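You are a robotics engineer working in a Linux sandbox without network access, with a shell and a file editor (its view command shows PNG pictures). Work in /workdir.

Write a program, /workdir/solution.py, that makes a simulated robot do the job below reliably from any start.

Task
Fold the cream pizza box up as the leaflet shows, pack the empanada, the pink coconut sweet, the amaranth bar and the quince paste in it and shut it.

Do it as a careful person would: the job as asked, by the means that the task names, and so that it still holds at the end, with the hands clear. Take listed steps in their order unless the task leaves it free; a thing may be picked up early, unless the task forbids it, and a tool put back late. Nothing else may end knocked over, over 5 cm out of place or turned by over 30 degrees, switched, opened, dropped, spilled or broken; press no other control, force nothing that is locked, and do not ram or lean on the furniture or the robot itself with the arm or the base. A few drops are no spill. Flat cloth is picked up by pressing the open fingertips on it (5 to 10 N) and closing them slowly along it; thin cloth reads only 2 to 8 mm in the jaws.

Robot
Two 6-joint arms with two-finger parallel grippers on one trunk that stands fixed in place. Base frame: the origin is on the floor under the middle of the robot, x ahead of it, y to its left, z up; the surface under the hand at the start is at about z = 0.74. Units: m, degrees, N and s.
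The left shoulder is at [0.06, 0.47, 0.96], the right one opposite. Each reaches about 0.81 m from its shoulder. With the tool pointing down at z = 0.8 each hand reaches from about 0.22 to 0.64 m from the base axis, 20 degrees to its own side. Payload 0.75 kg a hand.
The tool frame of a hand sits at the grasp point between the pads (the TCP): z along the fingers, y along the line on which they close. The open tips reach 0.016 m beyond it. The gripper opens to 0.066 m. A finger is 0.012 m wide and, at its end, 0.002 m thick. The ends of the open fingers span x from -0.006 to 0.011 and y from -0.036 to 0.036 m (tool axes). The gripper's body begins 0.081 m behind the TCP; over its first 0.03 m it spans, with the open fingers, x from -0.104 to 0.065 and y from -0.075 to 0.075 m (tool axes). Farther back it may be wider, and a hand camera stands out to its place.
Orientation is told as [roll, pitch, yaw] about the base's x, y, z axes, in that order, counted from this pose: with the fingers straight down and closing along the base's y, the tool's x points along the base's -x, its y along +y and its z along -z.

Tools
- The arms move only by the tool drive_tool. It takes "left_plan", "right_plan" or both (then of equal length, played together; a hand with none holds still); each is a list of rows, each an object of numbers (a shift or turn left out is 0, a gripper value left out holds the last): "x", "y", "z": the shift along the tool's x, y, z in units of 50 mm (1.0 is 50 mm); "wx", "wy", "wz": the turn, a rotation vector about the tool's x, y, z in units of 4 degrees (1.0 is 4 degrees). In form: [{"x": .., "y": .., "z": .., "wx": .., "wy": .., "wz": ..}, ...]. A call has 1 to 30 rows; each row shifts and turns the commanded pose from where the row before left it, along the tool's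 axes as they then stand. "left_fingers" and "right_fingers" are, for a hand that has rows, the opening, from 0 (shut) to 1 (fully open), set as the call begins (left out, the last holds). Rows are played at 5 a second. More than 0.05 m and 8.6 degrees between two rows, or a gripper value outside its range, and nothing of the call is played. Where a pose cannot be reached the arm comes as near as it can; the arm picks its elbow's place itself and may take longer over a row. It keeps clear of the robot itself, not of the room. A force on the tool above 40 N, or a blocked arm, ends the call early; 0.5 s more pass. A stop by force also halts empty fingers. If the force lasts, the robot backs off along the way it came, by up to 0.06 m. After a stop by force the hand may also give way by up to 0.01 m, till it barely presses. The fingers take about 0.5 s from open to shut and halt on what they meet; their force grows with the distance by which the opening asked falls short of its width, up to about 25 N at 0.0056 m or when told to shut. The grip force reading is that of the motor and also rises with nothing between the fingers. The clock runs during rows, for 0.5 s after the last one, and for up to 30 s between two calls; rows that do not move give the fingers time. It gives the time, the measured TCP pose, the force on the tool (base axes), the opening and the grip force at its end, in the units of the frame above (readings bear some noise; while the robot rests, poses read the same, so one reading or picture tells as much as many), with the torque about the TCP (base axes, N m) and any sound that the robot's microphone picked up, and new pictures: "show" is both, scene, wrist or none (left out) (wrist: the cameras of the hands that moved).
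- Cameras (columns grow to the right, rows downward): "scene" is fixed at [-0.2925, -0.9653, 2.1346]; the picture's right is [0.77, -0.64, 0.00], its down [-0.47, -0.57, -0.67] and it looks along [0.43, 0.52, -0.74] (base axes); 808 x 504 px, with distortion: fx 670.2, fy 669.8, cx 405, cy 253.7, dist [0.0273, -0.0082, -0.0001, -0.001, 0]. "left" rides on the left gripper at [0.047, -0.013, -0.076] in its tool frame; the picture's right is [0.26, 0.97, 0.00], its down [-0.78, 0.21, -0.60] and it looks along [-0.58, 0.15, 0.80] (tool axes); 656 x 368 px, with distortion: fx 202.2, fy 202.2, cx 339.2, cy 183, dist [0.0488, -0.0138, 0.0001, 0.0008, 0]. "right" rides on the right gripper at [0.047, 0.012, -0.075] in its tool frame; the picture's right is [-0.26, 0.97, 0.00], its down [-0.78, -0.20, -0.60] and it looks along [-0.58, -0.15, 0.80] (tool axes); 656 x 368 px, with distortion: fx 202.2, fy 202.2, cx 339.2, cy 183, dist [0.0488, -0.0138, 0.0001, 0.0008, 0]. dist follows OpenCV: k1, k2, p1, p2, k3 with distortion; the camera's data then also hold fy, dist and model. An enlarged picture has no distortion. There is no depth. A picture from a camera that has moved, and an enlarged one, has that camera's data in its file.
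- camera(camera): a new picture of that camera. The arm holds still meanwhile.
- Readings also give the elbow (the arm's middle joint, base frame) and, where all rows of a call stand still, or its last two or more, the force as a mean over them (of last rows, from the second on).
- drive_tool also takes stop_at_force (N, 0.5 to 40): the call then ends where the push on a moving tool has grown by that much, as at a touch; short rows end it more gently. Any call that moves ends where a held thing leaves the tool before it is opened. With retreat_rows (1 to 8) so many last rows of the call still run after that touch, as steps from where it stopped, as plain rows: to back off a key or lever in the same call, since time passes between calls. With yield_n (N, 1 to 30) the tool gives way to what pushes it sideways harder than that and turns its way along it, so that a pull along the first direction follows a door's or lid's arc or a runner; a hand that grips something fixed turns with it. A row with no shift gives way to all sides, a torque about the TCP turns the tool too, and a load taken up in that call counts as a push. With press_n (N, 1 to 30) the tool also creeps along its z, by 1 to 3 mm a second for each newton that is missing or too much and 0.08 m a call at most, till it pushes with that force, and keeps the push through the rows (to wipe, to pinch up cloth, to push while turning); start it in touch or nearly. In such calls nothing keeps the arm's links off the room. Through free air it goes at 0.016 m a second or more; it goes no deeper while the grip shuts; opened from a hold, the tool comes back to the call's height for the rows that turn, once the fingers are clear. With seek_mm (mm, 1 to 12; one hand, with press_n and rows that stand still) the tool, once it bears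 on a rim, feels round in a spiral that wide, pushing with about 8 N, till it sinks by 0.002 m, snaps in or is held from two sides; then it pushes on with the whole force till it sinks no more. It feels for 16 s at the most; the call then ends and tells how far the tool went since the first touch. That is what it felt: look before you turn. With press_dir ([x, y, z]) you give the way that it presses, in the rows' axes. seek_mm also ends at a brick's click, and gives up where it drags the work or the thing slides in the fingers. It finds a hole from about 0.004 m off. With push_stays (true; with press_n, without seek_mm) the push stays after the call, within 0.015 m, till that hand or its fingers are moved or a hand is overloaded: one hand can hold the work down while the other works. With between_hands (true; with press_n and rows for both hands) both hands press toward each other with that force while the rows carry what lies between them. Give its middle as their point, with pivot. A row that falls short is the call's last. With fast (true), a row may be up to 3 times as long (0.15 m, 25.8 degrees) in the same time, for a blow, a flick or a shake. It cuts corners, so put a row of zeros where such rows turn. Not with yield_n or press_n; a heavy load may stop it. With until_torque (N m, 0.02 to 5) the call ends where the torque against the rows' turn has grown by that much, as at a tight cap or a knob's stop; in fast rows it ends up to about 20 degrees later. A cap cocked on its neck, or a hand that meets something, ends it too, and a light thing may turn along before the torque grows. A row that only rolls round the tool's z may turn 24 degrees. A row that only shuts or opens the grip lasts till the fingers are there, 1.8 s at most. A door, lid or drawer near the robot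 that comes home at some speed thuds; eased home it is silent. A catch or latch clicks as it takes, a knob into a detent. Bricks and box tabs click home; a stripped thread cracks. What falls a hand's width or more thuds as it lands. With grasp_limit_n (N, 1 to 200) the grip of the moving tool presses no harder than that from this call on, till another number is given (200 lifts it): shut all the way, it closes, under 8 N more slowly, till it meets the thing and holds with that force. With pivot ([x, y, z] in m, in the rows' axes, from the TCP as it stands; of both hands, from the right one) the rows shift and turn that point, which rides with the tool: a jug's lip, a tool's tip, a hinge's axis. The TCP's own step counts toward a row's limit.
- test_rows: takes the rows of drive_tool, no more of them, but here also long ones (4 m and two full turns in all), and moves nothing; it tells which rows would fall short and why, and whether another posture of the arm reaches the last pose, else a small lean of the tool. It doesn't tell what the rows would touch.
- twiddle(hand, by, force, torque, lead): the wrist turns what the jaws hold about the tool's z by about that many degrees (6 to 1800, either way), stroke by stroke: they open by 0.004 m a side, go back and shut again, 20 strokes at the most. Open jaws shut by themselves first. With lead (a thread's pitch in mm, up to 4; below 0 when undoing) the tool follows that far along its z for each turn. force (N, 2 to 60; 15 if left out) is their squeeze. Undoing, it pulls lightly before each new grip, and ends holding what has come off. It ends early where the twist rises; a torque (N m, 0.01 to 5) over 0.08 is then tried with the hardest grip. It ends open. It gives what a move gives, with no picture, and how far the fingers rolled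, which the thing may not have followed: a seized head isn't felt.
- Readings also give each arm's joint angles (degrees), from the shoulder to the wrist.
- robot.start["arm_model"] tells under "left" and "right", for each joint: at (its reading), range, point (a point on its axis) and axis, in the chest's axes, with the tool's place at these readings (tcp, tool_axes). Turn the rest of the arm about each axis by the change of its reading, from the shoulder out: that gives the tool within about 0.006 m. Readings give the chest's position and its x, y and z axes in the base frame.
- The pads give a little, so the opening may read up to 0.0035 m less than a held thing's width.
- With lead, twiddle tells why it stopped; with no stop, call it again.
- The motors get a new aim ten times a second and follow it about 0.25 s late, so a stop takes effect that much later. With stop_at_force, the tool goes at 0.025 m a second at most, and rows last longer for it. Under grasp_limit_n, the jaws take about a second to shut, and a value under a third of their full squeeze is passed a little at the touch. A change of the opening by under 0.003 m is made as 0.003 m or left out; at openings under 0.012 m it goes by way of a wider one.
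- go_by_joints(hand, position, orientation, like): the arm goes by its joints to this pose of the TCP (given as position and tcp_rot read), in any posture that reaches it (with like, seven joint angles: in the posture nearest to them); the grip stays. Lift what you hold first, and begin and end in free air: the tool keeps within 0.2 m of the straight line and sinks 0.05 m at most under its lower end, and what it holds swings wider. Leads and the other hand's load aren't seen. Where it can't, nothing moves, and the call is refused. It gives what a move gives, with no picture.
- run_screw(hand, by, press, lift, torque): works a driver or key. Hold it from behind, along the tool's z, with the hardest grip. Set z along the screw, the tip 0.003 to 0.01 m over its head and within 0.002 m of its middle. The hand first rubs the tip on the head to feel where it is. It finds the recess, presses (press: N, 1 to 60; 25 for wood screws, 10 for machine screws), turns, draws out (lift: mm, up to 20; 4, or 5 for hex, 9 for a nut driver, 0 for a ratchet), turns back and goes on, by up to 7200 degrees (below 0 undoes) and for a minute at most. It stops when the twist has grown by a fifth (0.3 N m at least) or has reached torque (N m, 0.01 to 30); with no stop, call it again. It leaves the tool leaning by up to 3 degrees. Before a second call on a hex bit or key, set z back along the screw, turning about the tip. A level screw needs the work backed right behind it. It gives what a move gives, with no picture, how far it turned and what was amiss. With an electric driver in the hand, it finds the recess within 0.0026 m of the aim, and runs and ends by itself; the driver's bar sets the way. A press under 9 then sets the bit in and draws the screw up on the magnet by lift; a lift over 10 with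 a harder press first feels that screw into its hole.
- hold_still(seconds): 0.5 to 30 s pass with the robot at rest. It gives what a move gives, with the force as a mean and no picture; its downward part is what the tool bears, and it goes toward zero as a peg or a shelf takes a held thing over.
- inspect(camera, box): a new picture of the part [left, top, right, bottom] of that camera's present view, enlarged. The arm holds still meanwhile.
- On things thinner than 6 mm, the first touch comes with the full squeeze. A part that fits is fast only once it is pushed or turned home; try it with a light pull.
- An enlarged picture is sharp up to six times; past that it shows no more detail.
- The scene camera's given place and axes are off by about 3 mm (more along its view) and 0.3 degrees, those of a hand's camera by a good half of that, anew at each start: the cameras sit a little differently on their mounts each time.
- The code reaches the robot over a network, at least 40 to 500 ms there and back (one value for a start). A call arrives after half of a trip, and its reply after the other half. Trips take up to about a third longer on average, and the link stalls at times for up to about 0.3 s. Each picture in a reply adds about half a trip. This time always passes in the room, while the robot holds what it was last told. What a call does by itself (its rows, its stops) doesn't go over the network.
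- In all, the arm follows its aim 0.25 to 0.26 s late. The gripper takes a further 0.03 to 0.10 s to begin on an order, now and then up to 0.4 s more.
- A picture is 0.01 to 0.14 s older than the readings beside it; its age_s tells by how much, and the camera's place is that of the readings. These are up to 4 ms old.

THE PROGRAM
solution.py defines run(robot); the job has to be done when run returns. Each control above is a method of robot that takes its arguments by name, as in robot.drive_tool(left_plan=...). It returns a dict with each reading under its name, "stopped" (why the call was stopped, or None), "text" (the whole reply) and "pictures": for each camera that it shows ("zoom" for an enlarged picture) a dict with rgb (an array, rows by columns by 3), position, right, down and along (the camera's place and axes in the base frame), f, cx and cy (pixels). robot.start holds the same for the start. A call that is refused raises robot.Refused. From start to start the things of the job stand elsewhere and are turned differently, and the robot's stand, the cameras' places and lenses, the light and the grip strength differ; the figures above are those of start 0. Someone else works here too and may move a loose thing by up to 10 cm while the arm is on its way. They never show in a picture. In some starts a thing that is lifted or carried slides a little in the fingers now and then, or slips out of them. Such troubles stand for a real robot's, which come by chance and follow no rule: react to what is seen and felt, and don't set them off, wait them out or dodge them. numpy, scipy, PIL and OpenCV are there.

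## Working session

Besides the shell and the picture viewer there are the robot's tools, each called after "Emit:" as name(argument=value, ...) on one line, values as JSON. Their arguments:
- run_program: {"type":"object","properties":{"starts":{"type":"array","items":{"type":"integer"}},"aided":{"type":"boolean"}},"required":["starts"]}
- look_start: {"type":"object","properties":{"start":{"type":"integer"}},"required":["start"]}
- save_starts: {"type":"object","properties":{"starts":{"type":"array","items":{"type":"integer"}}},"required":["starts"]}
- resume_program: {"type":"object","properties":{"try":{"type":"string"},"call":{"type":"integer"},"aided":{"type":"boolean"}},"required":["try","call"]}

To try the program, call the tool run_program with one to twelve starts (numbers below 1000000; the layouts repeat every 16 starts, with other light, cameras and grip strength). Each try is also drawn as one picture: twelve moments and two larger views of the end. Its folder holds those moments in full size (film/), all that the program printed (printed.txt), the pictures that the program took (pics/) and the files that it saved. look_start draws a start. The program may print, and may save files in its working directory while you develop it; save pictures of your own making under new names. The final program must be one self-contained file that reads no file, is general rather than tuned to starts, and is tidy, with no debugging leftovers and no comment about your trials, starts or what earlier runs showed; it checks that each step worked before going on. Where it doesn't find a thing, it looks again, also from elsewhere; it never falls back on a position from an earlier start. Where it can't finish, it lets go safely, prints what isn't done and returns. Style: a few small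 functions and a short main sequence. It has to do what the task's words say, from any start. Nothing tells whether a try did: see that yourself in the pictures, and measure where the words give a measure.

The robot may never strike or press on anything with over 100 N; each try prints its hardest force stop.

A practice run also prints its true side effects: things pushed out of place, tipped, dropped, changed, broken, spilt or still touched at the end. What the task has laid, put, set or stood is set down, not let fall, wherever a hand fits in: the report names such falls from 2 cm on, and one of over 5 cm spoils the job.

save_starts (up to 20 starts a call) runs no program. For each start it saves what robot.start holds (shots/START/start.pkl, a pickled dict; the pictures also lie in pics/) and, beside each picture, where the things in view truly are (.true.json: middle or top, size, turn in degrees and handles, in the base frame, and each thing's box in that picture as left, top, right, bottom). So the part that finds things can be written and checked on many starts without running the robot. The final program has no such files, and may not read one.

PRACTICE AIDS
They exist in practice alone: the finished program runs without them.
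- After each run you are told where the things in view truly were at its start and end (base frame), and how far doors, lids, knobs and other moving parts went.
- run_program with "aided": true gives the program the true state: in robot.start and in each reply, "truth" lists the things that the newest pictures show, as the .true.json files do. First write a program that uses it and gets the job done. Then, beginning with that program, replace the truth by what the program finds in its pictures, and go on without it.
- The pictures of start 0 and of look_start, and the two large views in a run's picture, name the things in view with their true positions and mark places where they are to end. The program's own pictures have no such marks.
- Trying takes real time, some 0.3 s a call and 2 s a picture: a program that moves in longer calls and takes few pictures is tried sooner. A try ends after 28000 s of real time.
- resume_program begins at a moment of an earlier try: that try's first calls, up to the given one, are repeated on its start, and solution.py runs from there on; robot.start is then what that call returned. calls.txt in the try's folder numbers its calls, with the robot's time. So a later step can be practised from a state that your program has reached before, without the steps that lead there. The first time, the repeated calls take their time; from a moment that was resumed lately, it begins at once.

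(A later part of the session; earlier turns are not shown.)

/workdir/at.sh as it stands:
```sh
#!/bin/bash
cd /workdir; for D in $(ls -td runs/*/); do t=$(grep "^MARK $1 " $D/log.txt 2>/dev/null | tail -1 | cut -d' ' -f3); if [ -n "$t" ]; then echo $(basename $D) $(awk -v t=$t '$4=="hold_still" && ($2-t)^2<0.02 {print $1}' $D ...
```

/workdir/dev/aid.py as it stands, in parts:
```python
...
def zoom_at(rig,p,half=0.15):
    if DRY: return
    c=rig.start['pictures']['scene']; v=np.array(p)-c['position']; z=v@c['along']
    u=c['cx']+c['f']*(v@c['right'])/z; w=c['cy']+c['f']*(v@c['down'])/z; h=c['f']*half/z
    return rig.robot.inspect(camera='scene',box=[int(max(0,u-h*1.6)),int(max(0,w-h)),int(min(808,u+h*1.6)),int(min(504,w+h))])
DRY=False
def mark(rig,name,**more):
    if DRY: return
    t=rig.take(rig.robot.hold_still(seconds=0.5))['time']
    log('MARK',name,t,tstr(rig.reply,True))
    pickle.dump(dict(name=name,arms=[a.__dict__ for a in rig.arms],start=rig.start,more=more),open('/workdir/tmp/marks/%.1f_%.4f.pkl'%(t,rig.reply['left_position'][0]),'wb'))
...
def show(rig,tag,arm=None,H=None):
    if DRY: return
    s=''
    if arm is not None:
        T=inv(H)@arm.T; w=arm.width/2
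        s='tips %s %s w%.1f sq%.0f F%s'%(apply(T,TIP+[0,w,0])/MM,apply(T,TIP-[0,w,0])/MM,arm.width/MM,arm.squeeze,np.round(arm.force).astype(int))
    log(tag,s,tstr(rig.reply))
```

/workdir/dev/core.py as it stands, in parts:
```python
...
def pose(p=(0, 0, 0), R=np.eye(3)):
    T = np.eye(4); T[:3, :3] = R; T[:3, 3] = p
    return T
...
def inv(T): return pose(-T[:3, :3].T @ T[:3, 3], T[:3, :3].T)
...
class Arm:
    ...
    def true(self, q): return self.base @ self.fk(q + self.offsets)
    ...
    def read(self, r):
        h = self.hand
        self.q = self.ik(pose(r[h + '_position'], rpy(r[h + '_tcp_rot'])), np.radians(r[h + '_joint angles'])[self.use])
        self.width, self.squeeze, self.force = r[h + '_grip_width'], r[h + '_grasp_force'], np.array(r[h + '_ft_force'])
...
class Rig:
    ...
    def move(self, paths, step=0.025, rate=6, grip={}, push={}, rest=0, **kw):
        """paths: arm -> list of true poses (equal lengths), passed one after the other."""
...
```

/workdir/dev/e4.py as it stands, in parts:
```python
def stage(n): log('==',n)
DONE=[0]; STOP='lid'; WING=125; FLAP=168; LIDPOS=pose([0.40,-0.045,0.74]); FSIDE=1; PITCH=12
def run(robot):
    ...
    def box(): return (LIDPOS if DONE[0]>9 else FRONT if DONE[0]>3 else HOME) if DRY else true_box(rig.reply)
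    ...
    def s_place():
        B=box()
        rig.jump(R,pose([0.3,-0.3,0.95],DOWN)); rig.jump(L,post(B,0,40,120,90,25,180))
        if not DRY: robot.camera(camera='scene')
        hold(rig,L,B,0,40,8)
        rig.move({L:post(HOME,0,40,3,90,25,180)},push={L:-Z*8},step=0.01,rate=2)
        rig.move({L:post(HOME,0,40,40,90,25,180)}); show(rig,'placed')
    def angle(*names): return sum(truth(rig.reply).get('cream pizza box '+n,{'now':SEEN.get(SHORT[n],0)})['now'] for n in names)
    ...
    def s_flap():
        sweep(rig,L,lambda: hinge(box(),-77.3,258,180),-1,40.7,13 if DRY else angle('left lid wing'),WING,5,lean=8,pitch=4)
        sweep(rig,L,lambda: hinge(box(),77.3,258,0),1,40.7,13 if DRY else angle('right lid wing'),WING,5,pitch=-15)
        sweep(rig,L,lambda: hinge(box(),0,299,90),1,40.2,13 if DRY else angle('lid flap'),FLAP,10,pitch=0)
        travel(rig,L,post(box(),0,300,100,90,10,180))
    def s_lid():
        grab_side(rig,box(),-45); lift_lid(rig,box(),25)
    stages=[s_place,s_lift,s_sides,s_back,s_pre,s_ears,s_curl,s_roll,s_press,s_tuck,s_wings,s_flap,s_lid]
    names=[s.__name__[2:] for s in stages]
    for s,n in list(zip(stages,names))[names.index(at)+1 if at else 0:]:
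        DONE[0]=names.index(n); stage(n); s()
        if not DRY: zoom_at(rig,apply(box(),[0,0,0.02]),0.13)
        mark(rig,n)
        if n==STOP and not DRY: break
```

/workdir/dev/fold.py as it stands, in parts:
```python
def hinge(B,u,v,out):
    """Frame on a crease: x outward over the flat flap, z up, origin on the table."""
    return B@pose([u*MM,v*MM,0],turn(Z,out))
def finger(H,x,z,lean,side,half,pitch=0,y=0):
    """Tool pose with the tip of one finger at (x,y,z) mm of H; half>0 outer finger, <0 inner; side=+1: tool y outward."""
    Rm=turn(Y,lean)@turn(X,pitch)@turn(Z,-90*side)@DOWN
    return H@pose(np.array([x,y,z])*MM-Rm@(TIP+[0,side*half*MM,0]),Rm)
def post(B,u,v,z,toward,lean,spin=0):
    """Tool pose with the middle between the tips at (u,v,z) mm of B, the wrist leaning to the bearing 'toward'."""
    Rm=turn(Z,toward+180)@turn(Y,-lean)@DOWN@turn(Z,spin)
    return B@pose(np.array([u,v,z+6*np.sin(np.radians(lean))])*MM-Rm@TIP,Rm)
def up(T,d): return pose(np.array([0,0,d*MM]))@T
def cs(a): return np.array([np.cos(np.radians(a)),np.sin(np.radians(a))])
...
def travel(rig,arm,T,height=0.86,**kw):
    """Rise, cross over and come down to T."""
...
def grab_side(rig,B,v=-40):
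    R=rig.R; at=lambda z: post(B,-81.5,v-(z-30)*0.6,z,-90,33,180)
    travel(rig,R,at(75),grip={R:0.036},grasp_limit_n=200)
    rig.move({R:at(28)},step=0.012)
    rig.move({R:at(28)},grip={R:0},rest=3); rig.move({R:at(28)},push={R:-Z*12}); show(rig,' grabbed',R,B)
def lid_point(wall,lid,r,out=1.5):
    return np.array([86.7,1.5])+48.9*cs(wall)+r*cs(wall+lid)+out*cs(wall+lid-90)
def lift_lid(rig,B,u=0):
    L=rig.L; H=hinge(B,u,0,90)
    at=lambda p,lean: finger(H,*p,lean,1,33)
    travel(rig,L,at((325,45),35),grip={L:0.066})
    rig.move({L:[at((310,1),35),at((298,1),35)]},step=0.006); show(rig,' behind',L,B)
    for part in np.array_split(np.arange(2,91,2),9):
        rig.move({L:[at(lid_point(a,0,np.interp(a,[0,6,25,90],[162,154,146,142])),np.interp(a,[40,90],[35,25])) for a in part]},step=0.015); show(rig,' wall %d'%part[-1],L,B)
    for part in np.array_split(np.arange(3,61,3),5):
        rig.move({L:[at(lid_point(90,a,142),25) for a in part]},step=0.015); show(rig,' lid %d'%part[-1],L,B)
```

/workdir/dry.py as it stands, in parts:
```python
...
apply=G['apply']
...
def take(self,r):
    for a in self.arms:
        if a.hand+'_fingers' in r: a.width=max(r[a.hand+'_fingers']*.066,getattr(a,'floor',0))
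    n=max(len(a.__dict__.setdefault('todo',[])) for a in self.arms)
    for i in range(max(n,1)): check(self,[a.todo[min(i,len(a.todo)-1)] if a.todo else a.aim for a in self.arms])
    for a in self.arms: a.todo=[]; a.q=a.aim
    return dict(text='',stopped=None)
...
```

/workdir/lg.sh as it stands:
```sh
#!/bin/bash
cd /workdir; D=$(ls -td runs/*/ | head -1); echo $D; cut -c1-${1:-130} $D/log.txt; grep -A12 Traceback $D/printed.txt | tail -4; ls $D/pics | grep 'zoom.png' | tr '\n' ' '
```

```bash
cd /workdir && ./lg.sh 150 | sed -n '/MARK tuck/,$p'
```

```text
MARK tuck 509.1 box(394,-44,742|0 t0) FL90 FR90 FW90 WT77 IW102 LID0 WL0 WR0 LF0 
== wings
 crimp from 0 to 36 anchor 20 h 0
  to 36 roll 21 w 58.0 tips [27.9  4.4 23.8] [-25.3   3.9   3.6] w56.8 sq11 F[ 16 -10  17] box(393,-42,742|1 t0) WR34 
  off  box(393,-44,742|0 t0) WR12 
 crimp from 0 to 36 anchor 20 h 0
  to 36 roll 21 w 58.0 tips [32.9  1.3 23.2] [-19.2   1.1   3.6] w55.6 sq9 F[-10  10  19] box(393,-43,742|0 t0) LF34 
  off  box(392,-45,742|0 t0) LF12 
 crimp from 0 to 36 anchor 20 h 0
  to 36 roll 21 w 58.0 tips [-18.   -1.6   3.6] [35.4 -1.9 24.1] w57.2 sq10 F[-13   8  22] box(391,-44,742|0 t0) WL35 
  off  box(393,-44,742|1 t0) WL12 
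MARK wings 586.0 box(393,-45,742|1 t0) SL89 SR89 BL89 BR89 IW102 BW0 LID0 WL12 WR12 LF12 
== flap
 touch tips [-4.5  0.3  9.6] [40.3 -0.   3.3] w45.2 sq1 F[-10   7   3] box(393,-45,742|1 t0) 
 swept 62 tips [-18.5  -2.1  30.5] [27.6 -2.4 24.7] w46.4 sq3 F[ -9   2 -12] box(390,-45,742|-1 t0) BL94 LID3 WL35 
 swept 107 tips [-47.7  -0.3  38.9] [-2.3 -0.8 32.8] w45.8 sq3 F[-13   9   5] box(390,-45,742|-2 t0) LID0 WL82 
 more 142 short 44 tips [-64.2   2.5  30. ] [-18.8   2.5  23.8] w45.8 sq2 F[-14   2   6] box(390,-45,742|-2 t0) WL134 
 held tips [-66.2   1.7  29.5] [-20.8   1.8  23.3] w45.8 sq2 F[-9  3  4] box(390,-45,742|-2 t0) WL137 
 off tips [-19.8  -1.2  60. ] [24.6 -1.1 53.8] w44.8 sq0 F[ 8 -7 -7] box(390,-45,742|-2 t0) WL80 
 touch tips [38.7 -0.4  2.7] [-4.8 -0.4 14.3] w45.0 sq0 F[19 -8 -6] box(390,-45,742|-2 t0) 
 swept 62 tips [23.9  4.3 29.9] [-20.8   3.9  41.4] w46.2 sq3 F[23 -5 -6] box(394,-42,742|1 t0) BR91 LID7 WR31 
 swept 107 tips [-0.3  9.8 35.6] [-44.9   8.9  46.8] w46.0 sq2 F[20 -2 -5] box(397,-40,742|3 t0) BL92 BR97 LID2 WR64 
 more 150 short 58 tips [-21.   -3.3  26.2] [-65.4  -2.9  36.9] w45.6 sq1 F[18 -8 -2] box(397,-40,742|3 t0) LID0 WR134 
 held tips [-22.   -3.1  26.1] [-66.5  -2.9  36.9] w45.8 sq2 F[13 -5 -3] box(397,-40,742|3 t0) 
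 off tips [20.6  0.8 54.9] [-22.7   0.9  66.5] w44.8 sq0 F[-3  1 -7] box(397,-40,742|3 t0) WR78 
 touch tips [37.1 -0.2  4.1] [-6.2 -0.1 15.6] w44.8 sq0 F[-9  4  5] box(397,-40,742|3 t0) 
 swept 82 tips [ 9.6 -0.9 33.1] [-34.5  -0.7  44.8] w45.6 sq1 F[-12   9   4] box(396,-41,742|3 t0) LF73 
 swept 152 tips [-27.4  -1.5  19.4] [-70.8  -1.4  31.1] w45.0 sq0 F[-8  7  7] box(396,-41,742|3 t0) LF148 
 more 167 short 18 tips [-31.4  -1.6  11.5] [-74.6  -1.6  23.4] w44.8 sq0 F[-8  7  7] box(396,-41,742|3 t0) LF164 
 more 169 short 2 tips [-31.9  -1.5  10. ] [-75.   -1.5  21.9] w44.8 sq0 F[-9  7  7] box(396,-41,742|3 t0) LF168 
 held tips [-32.8  -2.5   9.4] [-76.4  -2.4  21.4] w45.2 sq1 F[-5  4  5] box(396,-41,742|3 t0) LF169 
 off tips [ 9.2  0.2 59.4] [-34.    0.5  71.2] w44.8 sq0 F[10 -5 -7] box(396,-41,742|3 t0) LF102 
MARK flap 674.8 box(396,-41,742|3 t0) SL89 SR89 BL91 BR97 IW102 BW0 LID0 WL80 WR78 LF102 
== lid
 grabbed tips [-80.2 -43.2  32.3] [-82.2 -43.2  32.3] w2.0 sq22 F[-5 -5  6] box(397,-44,741|3 t0) BL88 
 behind tips [ 26.4 300.3   1.7] [ 26.2 246.1  39.4] w66.0 sq0 F[-10   8   9] box(398,-44,741|3 t0) 
 wall 10 tips [ 29.5 292.8  34.1] [ 29.5 238.4  71.5] w66.0 sq0 F[-1  8 -7] box(398,-45,741|2 t0) LID7 
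 wall 20 tips [ 31.1 282.4  68.3] [ 31.1 228.2 105.9] w66.0 sq0 F[-1 10 -4] box(399,-46,741|2 t0) LID16 
 wall 30 tips [ 30.8 261.6 100.8] [ 30.5 207.5 138.6] w66.0 sq0 F[ 0  6 -5] box(399,-46,741|2 t0) LID37 
 wall 40 tips [ 29.5 240.4 127. ] [ 29.3 186.3 164.8] w66.0 sq0 F[ 0  4 -6] box(399,-45,741|2 t0) LID45 
 wall 50 tips [ 25.9 215.  149.1] [ 25.7 159.5 184.8] w66.0 sq0 F[-12   8   1] box(399,-45,741|2 t0) LID51 
 wall 60 tips [ 23.9 185.4 167.8] [ 24.  128.8 201.9] w66.0 sq0 F[-12   8  -2] box(399,-45,742|2 t0) 
 wall 70 tips [ 23.7 155.4 182. ] [ 23.9  97.6 213.8] w66.0 sq0 F[-12  10  -2] box(399,-45,742|2 t0) BR89 
 wall 80 tips [ 23.  123.  188.8] [ 22.8  64.3 219. ] w66.0 sq0 F[-12  11  -3] box(399,-45,741|2 t0) 
 wall 90 tips [ 23.1  90.  192.9] [ 22.8  30.1 220.6] w66.0 sq0 F[-13  14  -4] box(399,-45,741|2 t0) 
 lid 12 tips [ 23.5  60.  189.5] [ 23.4   0.2 217.3] w66.0 sq0 F[-14  17  -5] box(399,-45,741|2 t0) 
 lid 24 tips [ 23.3  30.9 181.2] [ 23.3 -29.  209. ] w66.0 sq0 F[-16  18  -5] box(399,-45,741|2 t0) 
 lid 36 tips [ 23.4   5.2 166.9] [ 23.6 -54.8 194.5] w66.0 sq0 F[-19  22  -5] box(399,-45,741|2 t0) 
 lid 48 tips [ 24.5 -16.7 146. ] [ 24.6 -76.7 173.6] w66.0 sq0 F[-11  16  -2] box(399,-45,741|2 t0) 
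    grab_side(rig,box(),-45); lift_lid(rig,box(),25)
                              ~~~~~~~~^^^^^^^^^^^^^^
  File "solution.py", line 399, in lift_lid
    rig.move({L:[at(lid_point(90,a,142),25) for a in part]},step=0.015); show(rig,' lid %d'%part[-1],L,B)
288_zoom.png 331_zoom.png 364_zoom.png 
```

View /workdir/runs/050_start1/film.png

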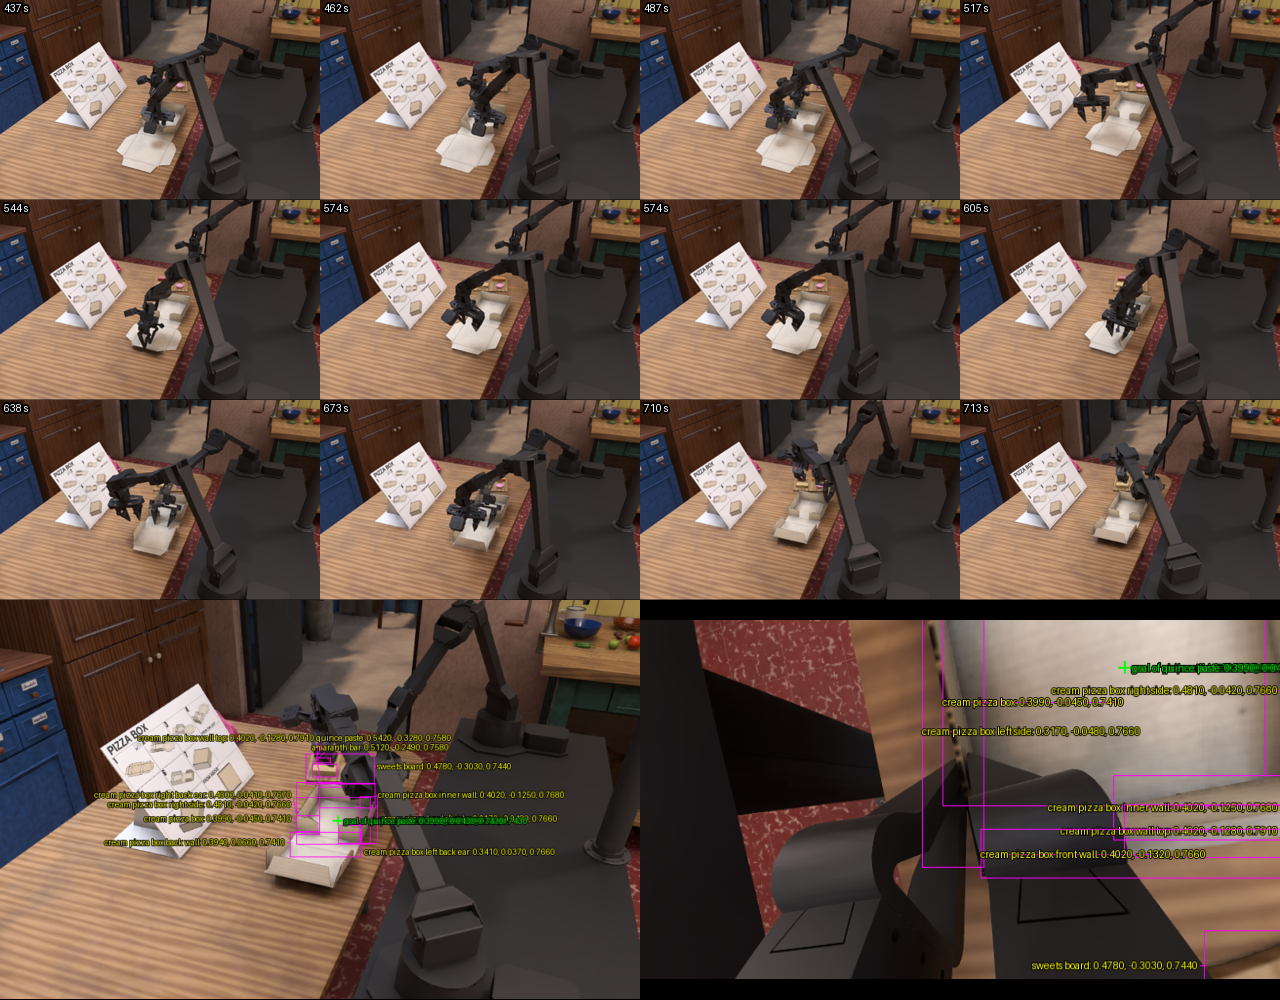

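```bash
cd /workdir
python3 - <<'E'
s=open('dev/fold.py').read()
a=s.index("def lift_lid"); 
s=s[:a]+'''def lift_lid(rig,B,flap,end=44,u=0):
    """Pinch the lid flap and lift until the back wall keeps a bend."""
    L=rig.L; H=hinge(B,u,0,90)
    def at(wall,r=15,out=0):
        a=wall+np.interp(wall,[0,end],[flap-5,flap-16])
        return finger(H,*(lid_point(wall,0,163.4+out,0)+r*cs(a)),90-a,1,0)
    travel(rig,L,at(0,55),grip={L:0.036},grasp_limit_n=200)
    rig.move({L:at(0)},step=0.012)
    rig.move({L:at(0)},grip={L:0},rest=3); show(rig,' pinched',L,B)
    for part in np.array_split(np.arange(2,end+1,2),3):
        rig.move({L:[at(a,15,2) for a in part]},step=0.015); show(rig,' wall %d'%part[-1],L,B)
    rig.take(rig.robot.hold_still(seconds=8))
    rig.move({L:[at(a,15,2) for a in np.linspace(end,20,8)[1:]]},step=0.015)
    rig.move({L:at(20)},grip={L:0.03},rest=1); rig.move({L:at(20,65)}); show(rig,' off',L,B)
def swing_lid(rig,B,wall0,u=0):
    L,R=rig.arms
    at=lambda p,lean: post(B,u,p[0]+6*np.cos(np.radians(lean)),p[1]-12*np.sin(np.radians(lean)),90,lean,180)
    def tip(a):
        lean=np.interp(a,[50,90],[43,35]); r=np.interp(a,[60,90],[141,115])
        return at(lid_point(a,0,r,1.5+(163.4-r)*np.tan(np.radians(max(104-lean-a,0)))),lean)
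    first=tip(wall0-3)
    travel(rig,L,B@pose([0,0.045,0.02])@inv(B)@first,height=0.89,grip={L:0})
    rig.move({L:[B@pose([0,0.03,0])@inv(B)@first,first]},step=0.012); show(rig,' under',L,B)
    for part in np.array_split(np.arange(wall0,91,2),4):
        rig.move({L:[tip(a) for a in part]},step=0.015); show(rig,' wall %d'%part[-1],L,B)
    for part in np.array_split(np.arange(3,58,3),4):
        rig.move({L:[at(lid_point(90,a,np.interp(a,[0,30],[115,100])),35) for a in part]},step=0.015); show(rig,' lid %d'%part[-1],L,B)
def shut_lid(rig,B,u=0):
    L,R=rig.arms
    at=lambda p,lean: post(B,u,p[0]+6*np.cos(np.radians(lean)),p[1]-12*np.sin(np.radians(lean)),90,lean,180)
    T=R.T; rig.move({R:T},grip={R:0.024},rest=2); rig.move({R:[T@pose([0,0,-0.05]),B@pose([0,-0.06,0])@inv(B)@T@pose([0,0,-0.06])]}); show(rig,' free')
    for a in range(62,96,4):
        rig.move({L:at(lid_point(90,a,100,1.5+7*np.interp(a,[55,90],[0.3,1])),35)},step=0.005); show(rig,' lid %d'%a,L,B)
        if a in(74,86): zoom_at(rig,apply(B,[0,0,0.03]),0.11)
    rig.move({L:L.true(L.aim)},push={L:-Z*12},rest=3); show(rig,' press',L,B)
    rig.move({L:up(L.T,70)},step=0.008); show(rig,' off',L,B)
    rig.take(rig.robot.hold_still(seconds=10)); show(rig,' later')
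'''
open('dev/fold.py','w').write(s)
s=open('dev/e4.py').read()
a=s.index("    def s_lid"); b=s.index("    stages=")
s=s[:a]+'''    def s_lid():
        grab_side(rig,box(),-45); lift_lid(rig,box(),102 if DRY else angle('lid flap'))
    def s_swing(): swing_lid(rig,box(),19 if DRY else angle('back wall')+0.77*angle('lid'))
    def s_shut(): shut_lid(rig,box())
'''+s[b:]
s=s.replace("s_lid]","s_lid,s_swing,s_shut]").replace("STOP='lid'","STOP='shut'")
open('dev/e4.py','w').write(s)
E
./mk.sh core.py aid.py cal.py fold.py e4.py && python3 dry.py 2>&1 | tail -4 | cut -c1-420; ./at.sh flap
```

```text
15:34:49
flap       r low=41 travel:222<sweep:281; hh apart=35 sweep:291<s_flap:484 L[-105   22  -95] R[  66  -10 -102]
lid        
swing      l low=34 swing_lid:413<s_swing:490
shut       
050_start1 309
```

Emit:
resume_program(try="050_start1", call=309, aided=true)

```text
start 1: the program ran to its end; ended at 772 s after 49 calls; force stops 3, the hardest at 56 N; side effects: sweet box lid is still touched; picture: runs/051_start1/film.png
truly, at the start (base frame, m): cream pizza box middle [0.428, 0.063, 0.741], turned 1.0 degrees; empanada middle [0.444, -0.359, 0.759], turned -163.0 degrees; cream pizza box inside top [0.428, 0.065, 0.743], turned 1.0 degrees; pink coconut sweet middle [0.413, -0.279, 0.759], turned 107.0 degrees; amaranth bar middle [0.512, -0.249, 0.758], turned -167.0 degrees; quince paste middle [0.542, -0.328, 0.758], turned -159.0 degrees; cream pizza box left side middle [0.322, 0.062, 0.741], turned to 0.0 degrees (shut 90.0, open 0.0); sweets board middle [0.478, -0.303, 0.744], turned 107.0 degrees; cream pizza box left front ear middle [0.323, -0.05, 0.741], turned to -0.0 degrees (shut 90.0, open 0.0); cream pizza box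 front wall middle [0.429, -0.048, 0.741], turned to -0.0 degrees (shut 90.0, open 0.0); cream pizza box wall top middle [0.429, -0.076, 0.741], turned to -0.0 degrees (shut 90.0, open 0.0); cream pizza box left back ear middle [0.321, 0.173, 0.741], turned to 0.0 degrees (shut 90.0, open 0.0); cream pizza box back wall middle [0.427, 0.175, 0.741], turned to -0.0 degrees (shut 90.0, open 0.0); cream pizza box inner wall middle [0.43, -0.103, 0.741], turned to 0.0 degrees (shut 90.0, open 0.0); cream pizza box right side middle [0.534, 0.065, 0.741], turned to 0.0 degrees (shut 90.0, open 0.0); cream pizza box right front ear middle [0.535, -0.048, 0.741], turned to -0.0 degrees (shut 90.0, open 0.0)
truly, at the end (base frame, m): cream pizza box middle [0.396, -0.147, 0.741], turned 17.0 degrees; cream pizza box inside top [0.396, -0.145, 0.743], turned 17.0 degrees; amaranth bar middle [0.512, -0.249, 0.758], turned -167.0 degrees; quince paste middle [0.543, -0.328, 0.758], turned -159.0 degrees; cream pizza box right lid wing middle [0.459, -0.07, 0.866], turned to 74.9 degrees (shut 90.0, open 0.0); cream pizza box left side middle [0.318, -0.171, 0.766], turned to 88.5 degrees (shut 90.0, open 0.0); cream pizza box left lid wing middle [0.302, -0.117, 0.866], turned to 74.3 degrees (shut 90.0, open 0.0); cream pizza box lid middle [0.375, -0.075, 0.868], turned to 29.2 degrees (shut 90.0, open 0.0); cream pizza box left front ear middle [0.369, -0.242, 0.767], turned to 89.9 degrees (shut 90.0, open 0.0); cream pizza box wall top middle [0.42, -0.227, 0.791], turned to 77.3 degrees (shut 90.0, open 0.0); cream pizza box inner wall middle [0.419, -0.223, 0.768], turned to 101.7 degrees (shut 90.0, open 0.0); cream pizza box front wall middle [0.421, -0.23, 0.766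], turned to 89.6 degrees (shut 90.0, open 0.0); cream pizza box left back ear middle [0.32, -0.082, 0.767], turned to 88.5 degrees (shut 90.0, open 0.0); cream pizza box back wall middle [0.37, -0.059, 0.766], turned to 77.0 degrees (shut 90.0, open 0.0); cream pizza box right back ear middle [0.425, -0.051, 0.767], turned to 88.8 degrees (shut 90.0, open 0.0); cream pizza box right side middle [0.475, -0.124, 0.766], turned to 88.5 degrees (shut 90.0, open 0.0)
truly, parts that move: cream pizza box left side turns from 90 (shut) to 0 (open) degrees: 0 at the start, 0 to 89.6 on the way, 88.5 at the end; cream pizza box left front ear turns from 90 (shut) to 0 (open) degrees: -0 at the start, -0 to 89.9 on the way, 89.9 at the end; cream pizza box front wall turns from 90 (shut) to 0 (open) degrees: -0 at the start, -0 to 90.5 on the way, 89.6 at the end; cream pizza box wall top turns from 90 (shut) to 0 (open) degrees: -0 at the start, -0 to 79.6 on the way, 77.3 at the end; cream pizza box left back ear turns from 90 (shut) to 0 (open) degrees: 0 at the start, 0 to 150.5 on the way, 88.5 at the end; cream pizza box back wall turns from 90 (shut) to 0 (open) degrees: -0 at the start, -0.1 to 90.8 on the way, 77 at the end; cream pizza box inner wall turns from 90 (shut) to 0 (open) degrees: 0 at the start, 0 to 101.7 on the way, 101.7 at the end; cream pizza box right side turns from 90 (shut) to 0 (open) degrees: 0 at the start, 0 to 88.8 on the way, 88.5 at the end
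```

```bash
cd /workdir && ./lg.sh 150
```

```text
runs/051_start1/
== lid
 grabbed tips [-79.7 -42.8  32.2] [-81.7 -42.8  32.2] w2.0 sq22 F[-4 -3  7] box(398,-44,742|3 t0) BL88 FW90 WT77 
 pinched tips [ -0.3 297.5  17.2] [ -0.3 295.5  17. ] w2.0 sq22 F[ 0 -3  4] box(398,-43,742|3 t0) LF95 
 wall 16 tips [ -2.4 286.5  74.7] [ -2.4 284.6  74.1] w2.0 sq22 F[-9  7 -1] box(397,-43,742|4 t0) LID7 LF90 
 wall 30 tips [ -1.8 263.5 121.3] [ -1.8 261.8 120.4] w2.0 sq22 F[-11  10  -3] box(397,-42,742|3 t0) LID11 LF86 
 wall 44 tips [ -1.8 232.  160.5] [ -1.8 230.4 159.2] w2.0 sq21 F[-13  15  -4] box(398,-42,743|3 t0) LF83 
 off tips [  0.4 276.3 140.6] [  0.4 248.4 129.7] w30.0 sq0 F[ 0  2 -7] box(397,-43,742|4 t0) LID-1 LF91 
MARK lid 713.2 box(397,-43,741|4 t0) SL89 FL90 BL88 FW90 WT77 IW102 LID-1 WL80 WR78 LF91 
== swing
STOPPED stopped in row 26 (left hand): the force on the tool passed its limit at 40 N (the reading
STOPPED stopped in row 3 (left hand): the force on the tool passed its limit at 56 N (the readings
 under tips [  1.2 320.8   4.4] [  5.  320.6   4.6] w3.8 sq3 F[-4  7  8] box(397,-43,742|4 t0) 
STOPPED stopped in row 3 (left hand): the force on the tool passed its limit at 52 N (the readings
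 wall 20 tips [  5.3 318.8   4.6] [  8.1 318.8   4.7] w2.8 sq0 F[0 0 0] box(397,-42,741|4 t0) 
 wall 44 tips [  5.2 235.6 133.6] [ 11.2 235.7 133.8] w6.0 sq0 F[ 0  6 -5] box(398,-44,742|3 t0) LID14 
 wall 68 tips [  1.5 160.2 172.4] [  7.9 160.2 172.5] w6.4 sq0 F[-10   8   0] box(398,-45,742|3 t0) 
 wall 90 tips [  0.5  91.3 168.3] [  6.9  91.3 168.4] w6.4 sq0 F[-10  10  -1] box(398,-45,742|3 t0) LID11 
 lid 15 tips [  0.4  66.8 157.6] [  6.8  66.9 157.7] w6.4 sq0 F[-10  13   0] box(398,-45,742|3 t0) BL90 
 lid 30 tips [  1.7  44.4 142.4] [  8.1  44.4 142.5] w6.4 sq0 F[-10  13   2] box(399,-45,742|3 t0) BW90 LID25 
 lid 45 tips [  0.9  23.7 126.5] [  7.3  23.7 126.7] w6.4 sq0 F[-10  12   2] box(399,-45,742|3 t0) LID39 
 lid 57 tips [  8.8  10.7 123.9] [ 15.5  10.8 124.1] w6.8 sq0 F[-10  20  11] box(405,-53,741|-2 t0) LID41 WL76 LF86 
MARK swing 740.4 box(405,-53,741|-2 t0) SL88 BR96 FW90 WT77 IW102 BW91 LID41 WL75 WR77 LF86 
== shut
 free  box(403,-82,741|2 t0) BR90 LID33 LF76 
 lid 62 tips [ -0.3   6.9 107.1] [  6.1   6.9 107.2] w6.4 sq0 F[-14  13   2] box(408,-89,741|2 t0) LID39 
 lid 66 tips [  2.    2.3 104.1] [  8.4   2.3 104.2] w6.4 sq0 F[-9 10  4] box(409,-93,741|2 t0) LID41 
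 lid 70 tips [  3.6  -1.1 102.9] [  9.8  -1.  103.1] w6.2 sq0 F[-12  15   8] box(410,-96,741|1 t0) 
 lid 74 tips [  5.1  -4.3 102.2] [ 11.3  -4.2 102.3] w6.2 sq0 F[-11  15  11] box(411,-99,741|1 t0) 
 lid 78 tips [  7.3  -7.9 100.9] [ 13.5  -7.9 101.1] w6.2 sq0 F[-10  14  14] box(413,-104,741|1 t0) 
 lid 82 tips [  8.1 -10.3 100.2] [ 14.3 -10.2 100.4] w6.2 sq0 F[-11  15  17] box(414,-106,741|1 t0) 
 lid 86 tips [  9.5 -12.5  99.4] [ 15.9 -12.4  99.7] w6.4 sq0 F[-9 15 18] box(415,-109,741|1 t0) WR76 
 lid 90 tips [ 10.7 -14.5  99.1] [ 17.1 -14.4  99.4] w6.4 sq0 F[-12  18  21] box(416,-112,741|1 t0) 
 lid 94 tips [ 12.  -16.8  98.4] [ 18.4 -16.6  98.8] w6.4 sq0 F[-13  19  24] box(417,-114,741|1 t0) 
 press tips [ 12.8 -17.9  98.1] [ 19.2 -17.8  98.5] w6.4 sq0 F[-5  9 29] box(418,-116,741|1 t0) BL92 BR92 
 off tips [ 15.6 -15.8 172.2] [ 22.  -15.6 172.7] w6.4 sq0 F[-2  2 -7] box(414,-125,762|4 t14) BR89 BW73 LID28 
 later  box(396,-147,741|17 t0) BL88 
MARK shut 772.0 box(396,-147,741|17 t0) SL88 BL88 FW90 WT77 IW102 BW77 LID29 WL74 WR75 LF77 
384_zoom.png 397_zoom.png 406_zoom.png 410_zoom.png 416_zoom.png 
```

```bash
cd /workdir && cat mont.py | head -30; ls runs/051_start1/pics runs/051_start1/film
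```

```text
import sys, cv2, numpy as np
def mont(files, out, cols=2, w=None):
    ims=[cv2.imread(f) for f in files]
    if w is None: w=ims[0].shape[1]
    ims=[cv2.resize(i,(w,int(i.shape[0]*w/i.shape[1])),interpolation=cv2.INTER_AREA if i.shape[1]>w else cv2.INTER_CUBIC) for i in ims]
    h=max(i.shape[0] for i in ims)
    ims=[np.vstack([i,np.zeros((h-i.shape[0],w,3),np.uint8)]) for i in ims]
    for i,f in zip(ims,files): cv2.putText(i,f.split('/')[-1],(3,14),0,0.45,(0,255,255),1)
    while len(ims)%cols: ims.append(np.zeros_like(ims[0]))
    cv2.imwrite(out,np.vstack([np.hstack(ims[r:r+cols]) for r in range(0,len(ims),cols)]))
if __name__=='__main__':
    mont(sys.argv[4:],sys.argv[1],int(sys.argv[2]),int(sys.argv[3]) or None)
runs/051_start1/film:
00_457s.png
01_482s.png
02_508s.png
03_537s.png
04_566s.png
05_597s.png
06_597s.png
07_634s.png
08_668s.png
09_708s.png
10_745s.png
11_772s.png

runs/051_start1/pics:
384_zoom.json
384_zoom.png
397_zoom.json
397_zoom.png
406_zoom.json
406_zoom.png
410_zoom.json
410_zoom.png
416_zoom.json
416_zoom.png
```

```bash
cd /workdir && python3 mont.py tmp/m.png 2 640 runs/051_start1/pics/{384,397,406,410}_zoom.png && echo ok
```

```text
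ok
```

View /workdir/tmp/m.png

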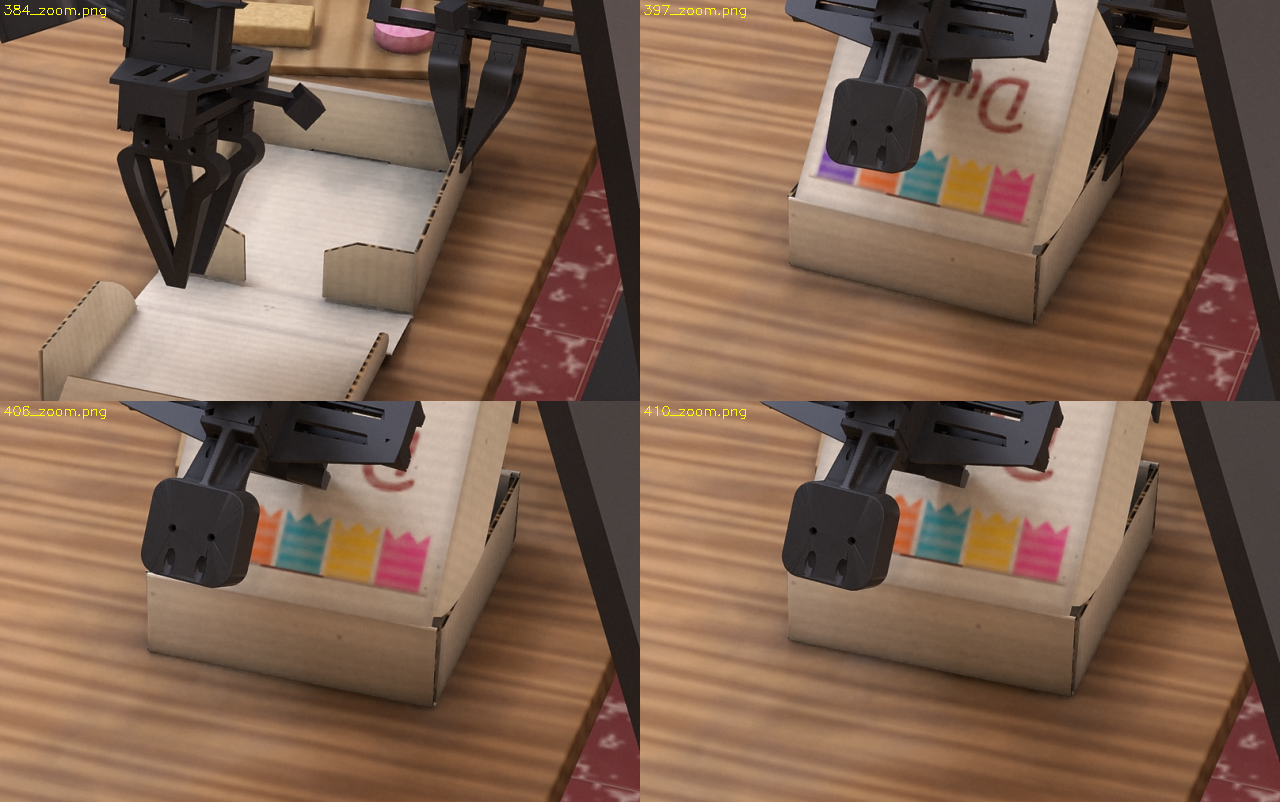

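```bash
cd /workdir
python3 - <<'E'
s=open('dev/fold.py').read()
s=s.replace("post(B,-81.5,v-(z-30)*0.6,z,-90,33,180)","post(B,-81.5,v-(z-30)*0.8,z,-90,42,180)")
s=s.replace("""    def at(wall,r=15,out=0):
        a=wall+np.interp(wall,[0,end],[flap-5,flap-16])
""","""    def at(wall,r=15,out=0,a=None):
        a=a or wall+np.interp(wall,[0,end],[flap-5,flap-16])
""")
s=s.replace("""    rig.move({L:[at(a,15,2) for a in np.linspace(end,20,8)[1:]]},step=0.015)
    rig.move({L:at(20)},grip={L:0.03},rest=1); rig.move({L:at(20,65)}); show(rig,' off',L,B)""","""    last=end+flap-16
    rig.move({L:[at(a,15,2,last) for a in np.linspace(end,20,8)[1:]]},step=0.015)
    rig.move({L:at(20,15,0,last)},grip={L:0.04},rest=1); rig.move({L:at(20,65,0,last)}); show(rig,' off',L,B)""")
s=s.replace("np.arange(3,58,3),4","np.arange(3,55,3),4").replace("for a in range(62,96,4):","for a in range(60,97,4):").replace("if a in(74,86)","if a in(72,84)")
s=s.replace("1.5+7*np.interp(a,[55,90],[0.3,1]))","1.5+4*np.interp(a,[55,90],[0,1]))")
open('dev/fold.py','w').write(s)
s=open('dev/e4.py').read()
s=s.replace("WING=125","WING=155").replace("grab_side(rig,box(),-45)","grab_side(rig,box(),-60)").replace("19 if DRY else angle('back wall')+0.77*angle('lid')","19")
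s=s.replace("        mark(rig,n)\n","        if not DRY: robot.camera(camera='scene')\n        mark(rig,n)\n")
open('dev/e4.py','w').write(s)
E
./mk.sh core.py aid.py cal.py fold.py e4.py && python3 dry.py 2>&1 | tail -4 | cut -c1-420; grep MARK runs/050_start1/log.txt | cut -c1-40; grep -n "586\.[0-9] s" runs/050_start1/calls.txt
```

```text
15:57:15
flap       r low=41 travel:222<sweep:281; hh apart=23 sweep:291<s_flap:485 L[-105   22  -95] R[ 66 -10 -92]
lid        r low=42 grab_side:387<s_lid:490
swing      l low=34 swing_lid:414<s_swing:491; r low=42 travel:222<swing_lid:413
shut       r low=42 shut_lid:422<s_shut:492
MARK tuck 509.1 box(394,-44,742|0 t0) FL
MARK wings 586.0 box(393,-45,742|1 t0) S
MARK flap 674.8 box(396,-41,742|3 t0) SL
279:279 586.0 s hold_still
```

```bash
cd /workdir && for v in "1,40.7,13 if DRY else angle('left lid wing'),WING,5,lean=8,pitch=4" "-1,40.7,13 if DRY else angle('left lid wing'),WING,5,lean=8,pitch=12"; do cp dev/e4.py tmp/e4.bak; python3 - "$v" <<'E'
import sys,re
s=open('dev/e4.py').read()
s=re.sub(r"258,180\),-?1,40.7.*\)\n","258,180),"+sys.argv[1]+")\n",s)
open('dev/e4.py','w').write(s)
E
./mk.sh core.py aid.py cal.py fold.py e4.py && python3 dry.py 2>&1 | grep ^flap | cut -c1-420; done; sed -n 483,486p solution.py | cut -c1-120
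```

```text
15:57:37
flap       r low=41 travel:222<sweep:281
15:57:50
flap       l j5=14 sweep:282<s_flap:485; r low=41 travel:222<sweep:281
        hold(rig,R,box(),0,146,22,lean=33)
    def s_flap():
        sweep(rig,L,lambda: hinge(box(),-77.3,258,180),-1,40.7,13 if DRY else angle('left lid wing'),WING,5,lean=8,pitch
        sweep(rig,L,lambda: hinge(box(),77.3,258,0),1,40.7,13 if DRY else angle('right lid wing'),WING,5,pitch=-15)
```

```bash
cd /workdir && sed -i "s/258,180),-1,40.7,13 if DRY else angle('left lid wing'),WING,5,lean=8,pitch=12/258,180),1,40.7,13 if DRY else angle('left lid wing'),WING,5,lean=8,pitch=4/; s/258,0),1,40.7/258,0),-1,40.7/" dev/e4.py && ./mk.sh core.py aid.py cal.py fold.py e4.py && python3 dry.py 2>&1 | grep ^flap | cut -c1-420
```

```text
15:58:12
flap       r low=41 travel:222<sweep:281
```

Emit:
resume_program(try="050_start1", call=279, aided=true)

```text
start 1: the program ran to its end; ended at 769 s after 83 calls; force stops 0; side effects: sweet box lid is still touched; picture: runs/052_start1/film.png
truly, at the start (base frame, m): cream pizza box middle [0.428, 0.063, 0.741], turned 1.0 degrees; empanada middle [0.444, -0.359, 0.759], turned -163.0 degrees; cream pizza box inside top [0.428, 0.065, 0.743], turned 1.0 degrees; pink coconut sweet middle [0.413, -0.279, 0.759], turned 107.0 degrees; amaranth bar middle [0.512, -0.249, 0.758], turned -167.0 degrees; quince paste middle [0.542, -0.328, 0.758], turned -159.0 degrees; cream pizza box left side middle [0.322, 0.062, 0.741], turned to 0.0 degrees (shut 90.0, open 0.0); sweets board middle [0.478, -0.303, 0.744], turned 107.0 degrees; cream pizza box left front ear middle [0.323, -0.05, 0.741], turned to -0.0 degrees (shut 90.0, open 0.0); cream pizza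 box front wall middle [0.429, -0.048, 0.741], turned to -0.0 degrees (shut 90.0, open 0.0); cream pizza box wall top middle [0.429, -0.076, 0.741], turned to -0.0 degrees (shut 90.0, open 0.0); cream pizza box left back ear middle [0.321, 0.173, 0.741], turned to 0.0 degrees (shut 90.0, open 0.0); cream pizza box back wall middle [0.427, 0.175, 0.741], turned to -0.0 degrees (shut 90.0, open 0.0); cream pizza box inner wall middle [0.43, -0.103, 0.741], turned to 0.0 degrees (shut 90.0, open 0.0); cream pizza box right side middle [0.534, 0.065, 0.741], turned to 0.0 degrees (shut 90.0, open 0.0); cream pizza box right front ear middle [0.535, -0.048, 0.741], turned to -0.0 degrees (shut 90.0, open 0.0)
truly, at the end (base frame, m): cream pizza box middle [0.408, -0.039, 0.741], turned 0.0 degrees; empanada middle [0.444, -0.359, 0.759], turned -163.0 degrees; cream pizza box inside top [0.408, -0.038, 0.743], turned 0.0 degrees; amaranth bar middle [0.512, -0.249, 0.758], turned -167.0 degrees; quince paste middle [0.542, -0.328, 0.758], turned -159.0 degrees; cream pizza box lid middle [0.408, -0.008, 0.842], turned to 60.1 degrees (shut 90.0, open 0.0); cream pizza box left lid wing middle [0.334, -0.023, 0.829], turned to 100.1 degrees (shut 90.0, open 0.0); cream pizza box right lid wing middle [0.483, -0.023, 0.829], turned to 94.7 degrees (shut 90.0, open 0.0); cream pizza box wall top middle [0.408, -0.123, 0.791], turned to 78.5 degrees (shut 90.0, open 0.0); cream pizza box back wall middle [0.408, 0.051, 0.766], turned to 80.7 degrees (shut 90.0, open 0.0); cream pizza box left side middle [0.327, -0.04, 0.766], turned to 91.5 degrees (shut 90.0, open 0.0); cream pizza box left back ear middle [0.354, 0.044, 0.765], turned to 89.3 degrees (shut 90.0, open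 0.0); cream pizza box right side middle [0.49, -0.039, 0.766], turned to 89.5 degrees (shut 90.0, open 0.0); cream pizza box inner wall middle [0.408, -0.119, 0.768], turned to 100.5 degrees (shut 90.0, open 0.0); cream pizza box front wall middle [0.408, -0.126, 0.766], turned to 89.5 degrees (shut 90.0, open 0.0); sweets board middle [0.478, -0.303, 0.744], turned 107.0 degrees
truly, parts that move: cream pizza box left side turns from 90 (shut) to 0 (open) degrees: 0 at the start, 0 to 91.6 on the way, 91.5 at the end; cream pizza box left front ear turns from 90 (shut) to 0 (open) degrees: -0 at the start, -0 to 90.1 on the way, 89.6 at the end; cream pizza box front wall turns from 90 (shut) to 0 (open) degrees: -0 at the start, -0 to 90.6 on the way, 89.5 at the end; cream pizza box wall top turns from 90 (shut) to 0 (open) degrees: -0 at the start, -0 to 79.6 on the way, 78.5 at the end; cream pizza box left back ear turns from 90 (shut) to 0 (open) degrees: 0 at the start, 0 to 150.5 on the way, 89.3 at the end; cream pizza box back wall turns from 90 (shut) to 0 (open) degrees: -0 at the start, -0.1 to 90.6 on the way, 80.7 at the end; cream pizza box inner wall turns from 90 (shut) to 0 (open) degrees: 0 at the start, 0 to 101.6 on the way, 100.5 at the end; cream pizza box right side turns from 90 (shut) to 0 (open) degrees: 0 at the start, 0 to 89.5 on the way, 89.5 at the end
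```

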